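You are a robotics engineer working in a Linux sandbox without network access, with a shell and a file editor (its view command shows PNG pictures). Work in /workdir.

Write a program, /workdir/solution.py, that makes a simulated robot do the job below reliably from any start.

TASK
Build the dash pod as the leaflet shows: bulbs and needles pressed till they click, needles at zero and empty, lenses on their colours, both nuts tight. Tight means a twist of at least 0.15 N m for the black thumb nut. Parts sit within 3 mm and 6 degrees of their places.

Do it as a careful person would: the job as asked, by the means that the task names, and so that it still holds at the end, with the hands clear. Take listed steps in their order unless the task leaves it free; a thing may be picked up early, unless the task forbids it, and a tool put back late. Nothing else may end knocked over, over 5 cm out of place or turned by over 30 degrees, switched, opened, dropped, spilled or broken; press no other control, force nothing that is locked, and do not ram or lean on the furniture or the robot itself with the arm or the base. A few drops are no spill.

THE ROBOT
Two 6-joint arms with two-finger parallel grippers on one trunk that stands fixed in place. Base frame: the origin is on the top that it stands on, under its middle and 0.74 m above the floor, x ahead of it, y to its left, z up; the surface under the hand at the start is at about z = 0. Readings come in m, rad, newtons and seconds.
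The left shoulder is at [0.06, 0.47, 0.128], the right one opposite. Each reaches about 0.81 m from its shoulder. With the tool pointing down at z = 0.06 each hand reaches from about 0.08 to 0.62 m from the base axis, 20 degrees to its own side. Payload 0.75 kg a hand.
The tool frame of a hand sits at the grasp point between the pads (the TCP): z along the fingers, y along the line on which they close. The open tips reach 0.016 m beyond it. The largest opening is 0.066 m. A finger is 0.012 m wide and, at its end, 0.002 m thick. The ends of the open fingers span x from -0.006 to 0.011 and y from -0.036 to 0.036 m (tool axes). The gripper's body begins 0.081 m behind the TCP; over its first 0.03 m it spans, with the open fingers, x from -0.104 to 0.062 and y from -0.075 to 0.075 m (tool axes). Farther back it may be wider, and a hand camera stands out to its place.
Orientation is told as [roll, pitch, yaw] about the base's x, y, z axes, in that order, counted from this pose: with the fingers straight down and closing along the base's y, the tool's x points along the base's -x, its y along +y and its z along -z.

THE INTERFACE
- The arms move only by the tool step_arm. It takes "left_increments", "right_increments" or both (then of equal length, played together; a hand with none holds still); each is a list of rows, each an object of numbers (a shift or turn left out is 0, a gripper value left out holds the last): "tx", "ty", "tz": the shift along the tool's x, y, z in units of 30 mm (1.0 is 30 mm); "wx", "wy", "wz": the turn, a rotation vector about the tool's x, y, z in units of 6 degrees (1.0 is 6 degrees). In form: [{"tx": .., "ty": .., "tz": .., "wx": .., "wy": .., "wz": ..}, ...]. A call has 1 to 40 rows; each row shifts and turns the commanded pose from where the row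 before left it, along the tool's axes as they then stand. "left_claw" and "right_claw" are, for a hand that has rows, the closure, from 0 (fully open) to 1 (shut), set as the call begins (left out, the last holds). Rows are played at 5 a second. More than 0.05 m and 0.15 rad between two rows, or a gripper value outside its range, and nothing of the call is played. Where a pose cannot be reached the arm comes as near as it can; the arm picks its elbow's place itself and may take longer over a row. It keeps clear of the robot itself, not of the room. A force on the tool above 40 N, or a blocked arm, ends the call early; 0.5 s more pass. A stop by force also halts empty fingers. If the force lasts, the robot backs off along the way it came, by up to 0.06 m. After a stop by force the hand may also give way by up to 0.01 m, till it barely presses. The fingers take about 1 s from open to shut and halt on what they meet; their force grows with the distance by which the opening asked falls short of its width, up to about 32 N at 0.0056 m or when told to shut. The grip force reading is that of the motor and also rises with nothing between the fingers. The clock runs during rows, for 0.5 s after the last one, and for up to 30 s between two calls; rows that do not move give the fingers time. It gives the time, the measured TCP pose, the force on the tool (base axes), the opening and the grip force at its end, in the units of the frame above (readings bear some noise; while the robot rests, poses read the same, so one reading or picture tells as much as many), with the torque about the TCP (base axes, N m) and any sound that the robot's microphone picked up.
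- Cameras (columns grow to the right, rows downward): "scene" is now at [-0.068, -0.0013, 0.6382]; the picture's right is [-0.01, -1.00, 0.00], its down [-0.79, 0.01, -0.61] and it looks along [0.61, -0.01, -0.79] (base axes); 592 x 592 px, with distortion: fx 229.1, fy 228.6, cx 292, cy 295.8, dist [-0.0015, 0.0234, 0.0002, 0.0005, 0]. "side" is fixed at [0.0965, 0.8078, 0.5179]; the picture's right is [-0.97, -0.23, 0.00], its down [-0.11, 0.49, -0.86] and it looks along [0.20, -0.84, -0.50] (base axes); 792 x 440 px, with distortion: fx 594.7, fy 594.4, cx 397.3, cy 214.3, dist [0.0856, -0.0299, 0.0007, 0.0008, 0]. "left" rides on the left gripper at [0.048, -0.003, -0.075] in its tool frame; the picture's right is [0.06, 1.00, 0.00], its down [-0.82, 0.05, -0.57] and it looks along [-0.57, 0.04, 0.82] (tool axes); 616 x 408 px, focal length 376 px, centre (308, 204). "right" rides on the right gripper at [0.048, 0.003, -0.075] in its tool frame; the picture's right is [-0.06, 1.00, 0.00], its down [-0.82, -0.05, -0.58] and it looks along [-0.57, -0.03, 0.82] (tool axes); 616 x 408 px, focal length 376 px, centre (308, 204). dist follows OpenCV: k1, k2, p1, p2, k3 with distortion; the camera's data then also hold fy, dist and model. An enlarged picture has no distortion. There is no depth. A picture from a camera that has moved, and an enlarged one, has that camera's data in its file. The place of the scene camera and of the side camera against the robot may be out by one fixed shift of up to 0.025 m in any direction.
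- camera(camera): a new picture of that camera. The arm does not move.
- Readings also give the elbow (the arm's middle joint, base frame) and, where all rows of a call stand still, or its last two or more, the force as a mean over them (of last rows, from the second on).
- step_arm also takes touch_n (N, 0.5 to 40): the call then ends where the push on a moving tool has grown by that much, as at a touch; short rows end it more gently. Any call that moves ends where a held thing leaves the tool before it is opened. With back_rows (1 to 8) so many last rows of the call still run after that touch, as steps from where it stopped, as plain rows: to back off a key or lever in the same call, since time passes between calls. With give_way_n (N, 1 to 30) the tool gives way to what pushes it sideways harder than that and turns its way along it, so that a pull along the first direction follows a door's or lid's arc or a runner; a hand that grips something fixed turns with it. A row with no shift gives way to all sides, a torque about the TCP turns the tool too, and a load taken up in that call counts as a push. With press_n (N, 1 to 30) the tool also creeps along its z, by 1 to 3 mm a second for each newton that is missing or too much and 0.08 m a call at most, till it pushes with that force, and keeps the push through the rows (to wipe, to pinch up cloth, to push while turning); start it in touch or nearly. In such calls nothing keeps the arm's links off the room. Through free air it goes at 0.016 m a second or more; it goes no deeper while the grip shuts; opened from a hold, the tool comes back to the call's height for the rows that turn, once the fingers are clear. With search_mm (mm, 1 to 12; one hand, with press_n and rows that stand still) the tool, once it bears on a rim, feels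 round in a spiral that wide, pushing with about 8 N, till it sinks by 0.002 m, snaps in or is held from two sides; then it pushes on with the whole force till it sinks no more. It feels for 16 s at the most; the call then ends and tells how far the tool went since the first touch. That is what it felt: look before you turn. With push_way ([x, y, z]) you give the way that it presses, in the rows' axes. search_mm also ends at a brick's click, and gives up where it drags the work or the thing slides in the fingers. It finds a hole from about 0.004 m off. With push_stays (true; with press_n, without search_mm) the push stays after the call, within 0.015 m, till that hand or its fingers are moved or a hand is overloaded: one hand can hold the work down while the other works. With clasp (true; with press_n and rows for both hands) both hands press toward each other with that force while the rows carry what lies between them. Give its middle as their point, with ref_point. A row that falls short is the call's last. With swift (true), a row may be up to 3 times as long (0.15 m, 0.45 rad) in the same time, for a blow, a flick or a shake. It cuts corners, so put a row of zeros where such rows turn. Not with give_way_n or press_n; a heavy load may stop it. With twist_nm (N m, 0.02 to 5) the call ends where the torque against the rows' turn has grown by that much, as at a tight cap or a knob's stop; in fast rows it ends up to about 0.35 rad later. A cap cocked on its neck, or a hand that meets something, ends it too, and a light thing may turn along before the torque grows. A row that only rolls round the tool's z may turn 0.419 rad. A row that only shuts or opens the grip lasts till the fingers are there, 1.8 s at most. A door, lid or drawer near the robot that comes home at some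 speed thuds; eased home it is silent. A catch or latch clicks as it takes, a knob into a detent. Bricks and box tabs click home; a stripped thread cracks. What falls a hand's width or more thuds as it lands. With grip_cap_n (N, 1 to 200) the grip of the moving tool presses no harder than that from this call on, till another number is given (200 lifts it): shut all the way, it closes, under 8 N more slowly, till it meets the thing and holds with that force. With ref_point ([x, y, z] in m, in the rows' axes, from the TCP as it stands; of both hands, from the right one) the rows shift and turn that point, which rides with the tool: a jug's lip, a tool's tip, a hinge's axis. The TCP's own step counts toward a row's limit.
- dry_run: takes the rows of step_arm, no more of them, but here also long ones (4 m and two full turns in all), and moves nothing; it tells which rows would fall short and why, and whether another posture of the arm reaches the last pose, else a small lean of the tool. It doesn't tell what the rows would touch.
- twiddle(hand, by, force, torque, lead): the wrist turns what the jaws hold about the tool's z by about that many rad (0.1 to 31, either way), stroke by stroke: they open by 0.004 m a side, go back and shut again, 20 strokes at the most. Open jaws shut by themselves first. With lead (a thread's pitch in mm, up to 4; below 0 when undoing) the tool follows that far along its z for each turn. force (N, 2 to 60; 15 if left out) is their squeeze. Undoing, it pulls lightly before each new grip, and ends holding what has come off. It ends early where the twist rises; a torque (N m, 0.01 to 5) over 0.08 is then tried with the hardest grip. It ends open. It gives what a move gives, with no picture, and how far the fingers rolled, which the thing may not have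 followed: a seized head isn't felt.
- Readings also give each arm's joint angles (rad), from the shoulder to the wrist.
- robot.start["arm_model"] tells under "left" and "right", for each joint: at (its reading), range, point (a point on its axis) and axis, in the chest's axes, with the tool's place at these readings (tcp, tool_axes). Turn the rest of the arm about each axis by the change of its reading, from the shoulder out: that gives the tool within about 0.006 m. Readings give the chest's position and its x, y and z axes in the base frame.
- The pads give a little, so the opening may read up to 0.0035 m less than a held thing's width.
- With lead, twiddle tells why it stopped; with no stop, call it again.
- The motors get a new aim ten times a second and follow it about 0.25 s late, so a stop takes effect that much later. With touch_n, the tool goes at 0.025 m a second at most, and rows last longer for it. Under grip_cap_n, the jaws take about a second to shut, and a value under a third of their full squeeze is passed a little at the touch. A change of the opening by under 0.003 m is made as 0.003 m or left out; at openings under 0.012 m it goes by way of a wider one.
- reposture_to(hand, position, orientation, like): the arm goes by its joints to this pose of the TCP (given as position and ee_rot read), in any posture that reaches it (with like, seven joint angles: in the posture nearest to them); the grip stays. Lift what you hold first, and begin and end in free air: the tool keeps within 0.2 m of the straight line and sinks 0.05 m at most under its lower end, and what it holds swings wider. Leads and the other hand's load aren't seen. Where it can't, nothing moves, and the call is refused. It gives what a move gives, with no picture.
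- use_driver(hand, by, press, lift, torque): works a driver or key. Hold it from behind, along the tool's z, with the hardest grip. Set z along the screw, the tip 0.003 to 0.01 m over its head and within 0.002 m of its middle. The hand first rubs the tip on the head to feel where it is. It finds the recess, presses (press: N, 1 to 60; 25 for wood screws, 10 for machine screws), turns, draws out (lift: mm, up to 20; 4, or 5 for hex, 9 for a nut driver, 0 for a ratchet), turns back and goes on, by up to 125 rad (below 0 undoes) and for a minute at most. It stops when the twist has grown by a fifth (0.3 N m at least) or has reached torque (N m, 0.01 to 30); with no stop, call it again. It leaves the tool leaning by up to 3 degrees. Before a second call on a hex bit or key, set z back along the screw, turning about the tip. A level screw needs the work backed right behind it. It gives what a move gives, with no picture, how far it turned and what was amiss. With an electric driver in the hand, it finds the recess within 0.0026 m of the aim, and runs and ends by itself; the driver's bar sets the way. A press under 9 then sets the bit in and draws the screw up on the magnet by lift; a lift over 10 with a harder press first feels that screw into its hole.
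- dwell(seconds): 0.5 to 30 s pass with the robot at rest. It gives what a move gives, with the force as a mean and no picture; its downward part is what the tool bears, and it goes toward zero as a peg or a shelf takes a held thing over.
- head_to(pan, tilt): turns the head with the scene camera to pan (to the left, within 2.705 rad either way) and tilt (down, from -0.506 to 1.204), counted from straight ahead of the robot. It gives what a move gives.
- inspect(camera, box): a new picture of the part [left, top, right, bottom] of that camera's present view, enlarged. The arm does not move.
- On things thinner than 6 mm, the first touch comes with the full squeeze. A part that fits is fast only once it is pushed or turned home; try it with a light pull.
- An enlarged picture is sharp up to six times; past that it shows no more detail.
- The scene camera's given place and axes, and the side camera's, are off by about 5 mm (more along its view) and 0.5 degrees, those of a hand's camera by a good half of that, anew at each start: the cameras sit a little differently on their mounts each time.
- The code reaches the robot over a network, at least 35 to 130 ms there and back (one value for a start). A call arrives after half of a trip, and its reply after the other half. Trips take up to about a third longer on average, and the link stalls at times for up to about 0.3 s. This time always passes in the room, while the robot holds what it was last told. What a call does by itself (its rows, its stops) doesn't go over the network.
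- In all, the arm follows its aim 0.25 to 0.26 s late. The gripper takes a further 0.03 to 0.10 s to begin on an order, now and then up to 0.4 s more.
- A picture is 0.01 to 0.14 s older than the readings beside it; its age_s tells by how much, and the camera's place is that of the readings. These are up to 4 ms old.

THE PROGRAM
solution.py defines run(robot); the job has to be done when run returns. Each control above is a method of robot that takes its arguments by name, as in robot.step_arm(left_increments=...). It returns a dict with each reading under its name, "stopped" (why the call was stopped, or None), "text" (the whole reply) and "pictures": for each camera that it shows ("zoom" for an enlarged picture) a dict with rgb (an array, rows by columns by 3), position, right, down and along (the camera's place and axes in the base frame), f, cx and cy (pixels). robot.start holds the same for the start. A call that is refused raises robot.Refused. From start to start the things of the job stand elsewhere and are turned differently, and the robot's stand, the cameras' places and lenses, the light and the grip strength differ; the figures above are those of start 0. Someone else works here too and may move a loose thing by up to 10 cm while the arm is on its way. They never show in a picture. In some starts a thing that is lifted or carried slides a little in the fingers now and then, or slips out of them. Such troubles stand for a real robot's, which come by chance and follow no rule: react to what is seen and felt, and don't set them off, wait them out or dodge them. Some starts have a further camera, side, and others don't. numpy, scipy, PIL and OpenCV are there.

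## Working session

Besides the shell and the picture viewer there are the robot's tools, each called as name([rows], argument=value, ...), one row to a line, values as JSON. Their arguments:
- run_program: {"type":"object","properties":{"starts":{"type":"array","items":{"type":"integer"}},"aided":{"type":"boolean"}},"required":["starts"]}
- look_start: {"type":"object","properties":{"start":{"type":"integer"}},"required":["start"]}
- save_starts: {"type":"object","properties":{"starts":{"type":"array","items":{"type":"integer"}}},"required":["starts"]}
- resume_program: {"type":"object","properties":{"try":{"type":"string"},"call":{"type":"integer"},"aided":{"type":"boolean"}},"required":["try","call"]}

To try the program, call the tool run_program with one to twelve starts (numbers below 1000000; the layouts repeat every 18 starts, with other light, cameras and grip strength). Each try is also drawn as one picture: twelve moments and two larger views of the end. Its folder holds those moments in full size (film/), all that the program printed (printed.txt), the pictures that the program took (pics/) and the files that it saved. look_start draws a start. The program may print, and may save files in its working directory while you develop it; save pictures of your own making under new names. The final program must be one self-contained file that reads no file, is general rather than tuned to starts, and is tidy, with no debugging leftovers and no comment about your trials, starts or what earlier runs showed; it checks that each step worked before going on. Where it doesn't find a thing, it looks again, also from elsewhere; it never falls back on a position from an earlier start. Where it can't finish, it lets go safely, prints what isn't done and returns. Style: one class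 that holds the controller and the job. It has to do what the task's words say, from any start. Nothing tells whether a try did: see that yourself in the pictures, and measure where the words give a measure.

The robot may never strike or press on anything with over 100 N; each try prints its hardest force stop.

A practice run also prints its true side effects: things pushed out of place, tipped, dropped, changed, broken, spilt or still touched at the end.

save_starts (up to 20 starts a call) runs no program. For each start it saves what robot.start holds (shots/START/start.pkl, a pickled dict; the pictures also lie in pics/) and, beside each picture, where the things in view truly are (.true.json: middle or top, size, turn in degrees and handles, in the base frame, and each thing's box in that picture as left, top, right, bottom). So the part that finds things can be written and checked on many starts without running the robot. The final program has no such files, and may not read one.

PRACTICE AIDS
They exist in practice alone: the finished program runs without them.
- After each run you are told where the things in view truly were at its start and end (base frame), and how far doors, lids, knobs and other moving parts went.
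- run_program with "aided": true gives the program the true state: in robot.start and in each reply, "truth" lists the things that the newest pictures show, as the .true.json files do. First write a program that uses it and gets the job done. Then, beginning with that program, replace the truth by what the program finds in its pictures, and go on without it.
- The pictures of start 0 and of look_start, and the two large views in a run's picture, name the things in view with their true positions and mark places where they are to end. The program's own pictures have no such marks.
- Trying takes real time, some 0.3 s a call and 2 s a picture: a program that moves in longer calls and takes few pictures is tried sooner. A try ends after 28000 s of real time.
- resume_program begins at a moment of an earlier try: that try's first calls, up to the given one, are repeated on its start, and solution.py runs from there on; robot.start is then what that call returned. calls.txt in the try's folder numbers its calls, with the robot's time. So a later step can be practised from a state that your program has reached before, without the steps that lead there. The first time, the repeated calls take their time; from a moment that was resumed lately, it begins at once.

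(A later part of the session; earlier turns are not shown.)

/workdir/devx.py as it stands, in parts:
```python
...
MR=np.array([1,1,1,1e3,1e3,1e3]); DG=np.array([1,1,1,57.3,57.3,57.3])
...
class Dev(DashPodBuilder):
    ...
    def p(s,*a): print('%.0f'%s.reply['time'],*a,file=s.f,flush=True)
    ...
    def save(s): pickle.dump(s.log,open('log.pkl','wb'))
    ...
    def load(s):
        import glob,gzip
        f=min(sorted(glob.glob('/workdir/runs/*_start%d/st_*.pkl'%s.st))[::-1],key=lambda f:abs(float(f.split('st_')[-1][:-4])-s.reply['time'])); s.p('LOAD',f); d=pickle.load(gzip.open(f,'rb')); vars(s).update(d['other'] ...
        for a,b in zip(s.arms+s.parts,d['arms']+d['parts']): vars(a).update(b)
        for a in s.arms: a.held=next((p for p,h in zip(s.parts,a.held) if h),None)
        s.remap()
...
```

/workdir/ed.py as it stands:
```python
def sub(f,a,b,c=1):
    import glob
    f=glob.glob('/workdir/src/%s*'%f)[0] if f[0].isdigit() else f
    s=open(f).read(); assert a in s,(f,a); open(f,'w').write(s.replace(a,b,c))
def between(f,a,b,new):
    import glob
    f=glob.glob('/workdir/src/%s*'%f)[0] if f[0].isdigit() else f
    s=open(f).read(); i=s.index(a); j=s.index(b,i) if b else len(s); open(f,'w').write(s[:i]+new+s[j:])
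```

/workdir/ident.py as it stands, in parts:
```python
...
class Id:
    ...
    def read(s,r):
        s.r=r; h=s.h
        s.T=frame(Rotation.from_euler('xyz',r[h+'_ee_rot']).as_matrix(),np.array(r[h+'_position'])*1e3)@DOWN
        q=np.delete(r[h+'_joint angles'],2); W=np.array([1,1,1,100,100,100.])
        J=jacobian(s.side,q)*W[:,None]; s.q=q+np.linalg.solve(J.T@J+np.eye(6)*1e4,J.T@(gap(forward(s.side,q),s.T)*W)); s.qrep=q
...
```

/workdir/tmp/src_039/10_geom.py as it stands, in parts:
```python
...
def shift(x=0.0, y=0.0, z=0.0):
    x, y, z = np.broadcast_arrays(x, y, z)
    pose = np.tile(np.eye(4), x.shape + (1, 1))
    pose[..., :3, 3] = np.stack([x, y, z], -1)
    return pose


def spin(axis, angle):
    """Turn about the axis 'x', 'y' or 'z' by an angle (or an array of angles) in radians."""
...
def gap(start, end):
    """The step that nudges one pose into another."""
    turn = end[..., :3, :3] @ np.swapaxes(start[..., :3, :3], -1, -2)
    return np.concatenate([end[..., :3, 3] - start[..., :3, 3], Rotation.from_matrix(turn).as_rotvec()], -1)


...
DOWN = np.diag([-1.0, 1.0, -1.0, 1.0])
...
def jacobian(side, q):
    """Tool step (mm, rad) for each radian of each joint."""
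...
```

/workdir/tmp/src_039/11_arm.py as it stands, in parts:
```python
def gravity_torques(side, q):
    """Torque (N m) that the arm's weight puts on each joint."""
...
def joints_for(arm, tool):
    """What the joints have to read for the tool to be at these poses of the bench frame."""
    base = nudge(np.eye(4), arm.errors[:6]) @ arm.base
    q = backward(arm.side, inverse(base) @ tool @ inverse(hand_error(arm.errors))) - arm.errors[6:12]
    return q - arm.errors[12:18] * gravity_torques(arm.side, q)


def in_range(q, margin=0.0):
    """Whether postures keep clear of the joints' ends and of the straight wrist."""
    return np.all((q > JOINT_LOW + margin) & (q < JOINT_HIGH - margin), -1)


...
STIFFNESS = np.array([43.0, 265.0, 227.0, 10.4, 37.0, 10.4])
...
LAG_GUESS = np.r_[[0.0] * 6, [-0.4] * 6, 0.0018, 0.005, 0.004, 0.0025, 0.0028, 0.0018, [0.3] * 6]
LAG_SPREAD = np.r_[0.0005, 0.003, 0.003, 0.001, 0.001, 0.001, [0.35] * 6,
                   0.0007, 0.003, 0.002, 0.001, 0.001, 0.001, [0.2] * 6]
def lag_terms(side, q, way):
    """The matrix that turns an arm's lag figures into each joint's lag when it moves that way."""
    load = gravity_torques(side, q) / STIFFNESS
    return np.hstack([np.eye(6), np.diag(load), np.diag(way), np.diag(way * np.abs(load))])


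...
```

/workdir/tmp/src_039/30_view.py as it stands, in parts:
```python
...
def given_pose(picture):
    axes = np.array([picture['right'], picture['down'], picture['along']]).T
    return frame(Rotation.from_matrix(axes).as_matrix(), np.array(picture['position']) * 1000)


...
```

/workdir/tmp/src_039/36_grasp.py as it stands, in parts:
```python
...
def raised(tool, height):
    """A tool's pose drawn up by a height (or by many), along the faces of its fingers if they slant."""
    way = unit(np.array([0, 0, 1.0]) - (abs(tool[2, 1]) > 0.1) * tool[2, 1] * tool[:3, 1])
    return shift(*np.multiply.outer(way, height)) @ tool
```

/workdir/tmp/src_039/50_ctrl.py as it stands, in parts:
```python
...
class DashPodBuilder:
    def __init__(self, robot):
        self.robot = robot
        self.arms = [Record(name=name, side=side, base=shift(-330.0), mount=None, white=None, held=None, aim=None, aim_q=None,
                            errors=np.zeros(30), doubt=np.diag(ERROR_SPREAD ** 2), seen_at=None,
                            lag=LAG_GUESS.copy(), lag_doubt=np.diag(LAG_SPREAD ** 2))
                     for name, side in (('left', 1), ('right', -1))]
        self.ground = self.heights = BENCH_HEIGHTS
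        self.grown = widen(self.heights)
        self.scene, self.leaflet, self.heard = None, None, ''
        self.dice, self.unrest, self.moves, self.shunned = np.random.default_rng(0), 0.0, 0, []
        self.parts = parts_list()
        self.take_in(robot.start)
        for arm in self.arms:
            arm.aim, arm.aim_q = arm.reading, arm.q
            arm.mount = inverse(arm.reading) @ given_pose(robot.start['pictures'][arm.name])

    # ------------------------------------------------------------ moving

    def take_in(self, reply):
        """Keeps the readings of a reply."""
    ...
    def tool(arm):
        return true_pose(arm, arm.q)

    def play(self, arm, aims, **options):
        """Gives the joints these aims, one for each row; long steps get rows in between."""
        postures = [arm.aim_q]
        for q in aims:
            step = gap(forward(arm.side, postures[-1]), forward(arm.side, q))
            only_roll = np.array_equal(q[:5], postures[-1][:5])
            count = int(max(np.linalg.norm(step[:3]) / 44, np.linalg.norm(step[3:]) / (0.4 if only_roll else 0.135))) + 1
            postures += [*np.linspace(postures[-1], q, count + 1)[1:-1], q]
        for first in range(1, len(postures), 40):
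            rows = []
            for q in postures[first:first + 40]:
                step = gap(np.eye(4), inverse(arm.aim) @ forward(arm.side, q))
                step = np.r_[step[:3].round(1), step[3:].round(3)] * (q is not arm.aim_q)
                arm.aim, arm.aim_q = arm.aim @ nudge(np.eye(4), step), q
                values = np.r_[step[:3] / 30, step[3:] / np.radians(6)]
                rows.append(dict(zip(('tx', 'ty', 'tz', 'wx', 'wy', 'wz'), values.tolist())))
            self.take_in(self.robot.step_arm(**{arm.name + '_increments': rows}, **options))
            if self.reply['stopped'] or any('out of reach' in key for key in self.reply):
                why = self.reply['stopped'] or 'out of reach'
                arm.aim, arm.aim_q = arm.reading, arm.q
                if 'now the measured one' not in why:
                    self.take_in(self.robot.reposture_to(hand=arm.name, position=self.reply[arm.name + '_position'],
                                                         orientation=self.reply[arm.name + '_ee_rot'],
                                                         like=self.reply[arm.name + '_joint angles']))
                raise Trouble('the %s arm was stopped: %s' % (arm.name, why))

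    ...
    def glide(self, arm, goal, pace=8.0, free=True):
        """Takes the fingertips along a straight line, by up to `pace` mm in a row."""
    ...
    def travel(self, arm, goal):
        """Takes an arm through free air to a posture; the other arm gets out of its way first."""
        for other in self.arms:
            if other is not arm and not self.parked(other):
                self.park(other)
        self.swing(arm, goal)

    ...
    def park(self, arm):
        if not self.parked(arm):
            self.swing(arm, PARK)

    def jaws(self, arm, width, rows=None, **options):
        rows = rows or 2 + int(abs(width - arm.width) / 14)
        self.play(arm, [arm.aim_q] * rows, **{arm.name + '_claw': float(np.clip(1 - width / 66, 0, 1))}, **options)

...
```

```bash
cd /workdir && cat exp_full.py && cat mk.sh && cat > exp.py <<'E'
def run(robot):
    s=Dev(robot); L=s.arms[0]
    for a in s.arms: s.park(a)
    s.jaws(L,0)
    P=shift(-165.,-80.,0)@spin('z',-1.3)@DOWN
    def ref(tag):
        lag=L.lag.copy(); ld=L.lag_doubt.copy()
        for _ in range(2):
            s.glide(L,raised(P,90.),free=False); s.glide(L,raised(P,60.),free=False)
            s.p(tag,gap(raised(P,60.),s.tool(L))*MR,'aim-read',gap(L.reading,L.aim)*MR)
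    s.travel(L,joints_for(L,raised(P,80.)))
    for _ in range(3):
        s.glide(L,raised(P,90.)); s.glide(L,raised(P,60.))
    ref('before')
    def rep():
        r0=L.reading; L.aim,L.aim_q=L.reading,L.q
        r=robot.reposture_to(hand='left',position=s.reply['left_position'],orientation=s.reply['left_ee_rot'],like=s.reply['left_joint angles'])
        s.take_in(r); s.p('rep',gap(r0,L.reading)*MR,r['text'][:300].replace('\n','|'))
        s.play(L,[L.aim_q]*3); s.p('still',gap(r0,L.reading)*MR)
    rep(); ref('after free reposture')
    rep(); ref('after free reposture 2')
    old=robot.reposture_to
    for k in range(2):
        try: s.glide(L,raised(P,-10.),free=False)
        except Trouble as t: s.p('stop',gap(L.aim,L.reading)*MR,L.force,s.reply['text'][:400].replace('\n','|'))
        ref('after touch')
E
sh mk.sh
```

```text
def run(robot):
    d=Dev(robot); d.keep=True
    try: d.build()
    finally: d.p('END real %.0f cpu %.0f'%(time.time()-d.t0,time.process_time()),'rss',resource.getrusage(0).ru_maxrss//1000); d.save()
cat src/*.py devx.py exp.py > solution.py
```

run_program(starts=[91], aided=true)

```text
start 91: the program ran to its end; ended at 102 s after 38 calls; force stops 0; side effects: none; picture: runs/040_start91/film.png
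truly, at the start (base frame, m): green lamp lens middle [0.326, 0.201, 0.027], turned -123.0 degrees; blue lamp lens middle [0.315, 0.1, 0.027], turned -90.0 degrees; red lamp lens middle [0.328, 0.308, 0.015], turned -135.0 degrees; orange lamp lens middle [0.315, 0.152, 0.027], turned -90.0 degrees; speedometer middle [0.44, 0.111, 0.027], turned -140.0 degrees; fuel gauge middle [0.405, 0.311, 0.021], turned -109.0 degrees; dash pod cover middle [0.411, -0.298, 0.034], turned -90.0 degrees; dash bulb middle [0.19, 0.235, 0.006], turned 162.0 degrees; dash bulb middle [0.224, 0.218, 0.018], turned -82.0 degrees; dash bulb middle [0.22, 0.155, 0.018], turned 167.0 degrees; dash bulb middle [0.194, 0.12, 0.006], turned 147.0 degrees; dash bulb middle [0.235, 0.066, 0.018], turned -105.0 degrees; long needle middle [0.217, -0.179, 0.017], turned 139.0 degrees; short needle middle [0.251, -0.283, 0.017], turned -177.0 degrees; black thumb nut middle [0.251, -0.397, 0.019], turned 119.0 degrees; black thumb nut middle [0.326, -0.4, 0.019], turned -128.0 degrees
truly, at the end (base frame, m): green lamp lens middle [0.326, 0.201, 0.027], turned -123.0 degrees; blue lamp lens middle [0.315, 0.1, 0.027], turned -90.0 degrees; red lamp lens middle [0.328, 0.308, 0.015], turned -135.0 degrees; orange lamp lens middle [0.315, 0.152, 0.027], turned -90.0 degrees; speedometer middle [0.44, 0.111, 0.027], turned -140.0 degrees; fuel gauge middle [0.405, 0.311, 0.021], turned -109.0 degrees; dash pod cover middle [0.411, -0.298, 0.034], turned -90.0 degrees; dash bulb middle [0.19, 0.235, 0.006], turned 162.0 degrees; dash bulb middle [0.224, 0.218, 0.018], turned -82.0 degrees; dash bulb middle [0.22, 0.155, 0.018], turned 167.0 degrees; dash bulb middle [0.194, 0.12, 0.006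], turned 147.0 degrees; dash bulb middle [0.235, 0.066, 0.018], turned -105.0 degrees; long needle middle [0.217, -0.179, 0.017], turned 139.0 degrees; short needle middle [0.251, -0.283, 0.017], turned -177.0 degrees; black thumb nut middle [0.251, -0.397, 0.019], turned 119.0 degrees; black thumb nut middle [0.326, -0.4, 0.019], turned -128.0 degrees
```

```bash
cd /workdir && sed 's/  */ /g' runs/040_start91/log.txt | cut -c1-620
```

```text
40 before [ 0.7 -0.47 0.3 -0.13 -9.76 -1.68] aim-read [-0.89 1.38 -5.13 9.14 13.19 1.56]
45 before [ 1.12 0.01 -1.57 5.92 -10.74 -2.7 ] aim-read [-1.25 0.9 -3.25 3.51 14.77 1.66]
46 rep [-0.3 1.5 -5.6 10.17 0.73 -0.01] time: 46.2|left_position: [0.1658, -0.0785, 0.0528]|left_ee_rot: [0.014, 0.012, -1.302]|left_ft_force: [-0.8, 4.3, 0.4]|left_ft_torque: [-0.17, -0.08, 0.01]|left_width: 0.0|left_grip_force: 25.9|left_joint angles: [1.384, 0.84, 0.0, 0.836, -0.012, 1.48, 0.082]|left_elbow: [0.1088, 0.211, 0.2839]|rig
47 still [-0.3 1.5 -5.6 10.17 0.73 -0.01]
52 after free reposture [-1.59 2.24 -1.98 11.85 0.93 -2.4 ] aim-read [ 1.76 -3.37 15.72 -36.31 -3.77 1.74]
57 after free reposture [ 0.29 3.4 -11.88 26.73 2.49 5.13] aim-read [ -0.01 -2.38 7.12 -16.91 -2.68 -3.3 ]
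58 rep [-0.6 1.6 -5.3 10.58 3. 0. ] time: 58.2|left_position: [0.1647, -0.075, 0.0428]|left_ee_rot: [0.005, 0.037, -1.295]|left_ft_force: [-1.5, 5.3, 0.9]|left_ft_torque: [-0.17, -0.03, -0.02]|left_width: 0.0|left_grip_force: 25.9|left_joint angles: [1.382, 0.852, 0.0, 0.85, -0.002, 1.478, 0.087]|left_elbow: [0.1101, 0.2099, 0.2812]|r
60 still [-0.6 1.6 -5.3 10.58 3. 0. ]
66 after free reposture 2 [-0.29 2.73 -8.87 17.93 3.34 1.1 ] aim-read [ 0.11 -1.81 4.08 -8.94 -1.46 -2. ]
70 after free reposture 2 [ 0.59 1.51 -3.49 11.43 0.51 0.81] aim-read [ -0.93 -2.8 17.25 -35.59 -2.67 -0.01]
74 REPLY {'stopped': "stopped in row 10 (left hand): the force on the tool changed by as much as was asked; the commanded pose now lies on the row's line, as far along as the tool got", 'stopped in row 10 (left hand)': "the force on the tool changed by as much as was asked; the commanded pose now lies on the row's line, as far along as the tool got"}
75 stop [ 0. 0.3 0.1 2.2 -0.43 0.99] [ 0.2 -0.1 6.1] time: 75.2|left_position: [0.1649, -0.076, 0.0127]|left_ee_rot: [0.003, 0.014, -1.298]|left_ft_force: [0.2, -0.1, 6.1]|left_ft_torque: [0.15, 0.08, 0.01]|left_width: 0.0|left_grip_force: 26.1|left_joint angles: [1.382, 0.86, 0.0, 0.932, -0.002, 1.363, 0.082]|left_elbow: [0.1098, 0.2078, 0.278]|right_position: [0.2142, -0.5651, 0.2022]|right_ee_rot: [0.019, -0.141, -0.555]|right_ft_force: [0.6, -0.
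82 after touch [-0.3 1.08 -2.59 8.8 4.13 -0.62] aim-read [ 0.47 -2.25 16.37 -32.33 -6.92 1.97]
86 after touch [ 0.4 1.9 -2.79 11.06 -0.55 -2.01] aim-read [ -0.72 -3.17 16.58 -35.16 -0.41 3.99]
90 REPLY {'stopped': "stopped in row 10 (left hand): the force on the tool changed by as much as was asked; the commanded pose now lies on the row's line, as far along as the tool got", 'stopped in row 10 (left hand)': "the force on the tool changed by as much as was asked; the commanded pose now lies on the row's line, as far along as the tool got"}
91 stop [0.1 0. 0. 0. 0. 0. ] [0.6 1.8 7.1] time: 91.1|left_position: [0.1649, -0.0755, 0.0126]|left_ee_rot: [0.004, 0.018, -1.3]|left_ft_force: [0.6, 1.8, 7.1]|left_ft_torque: [-0.08, 0.07, 0.04]|left_width: 0.0|left_grip_force: 25.6|left_joint angles: [1.381, 0.862, 0.0, 0.93, -0.002, 1.367, 0.08]|left_elbow: [0.1098, 0.2079, 0.2781]|right_position: [0.2142, -0.5651, 0.2022]|right_ee_rot: [0.019, -0.141, -0.555]|right_ft_force: [1.3, -1.2
98 after touch [ 0.4 2.26 -4.8 17.3 1.38 5.73] aim-read [ 0.23 -3.33 18.52 -39.32 -7.95 -4.08]
102 after touch [ 0.39 2.04 -5.61 14.31 0.21 0.03] aim-read [ 0.28 -3.02 19.33 -37.43 -7.3 -0.13]
```

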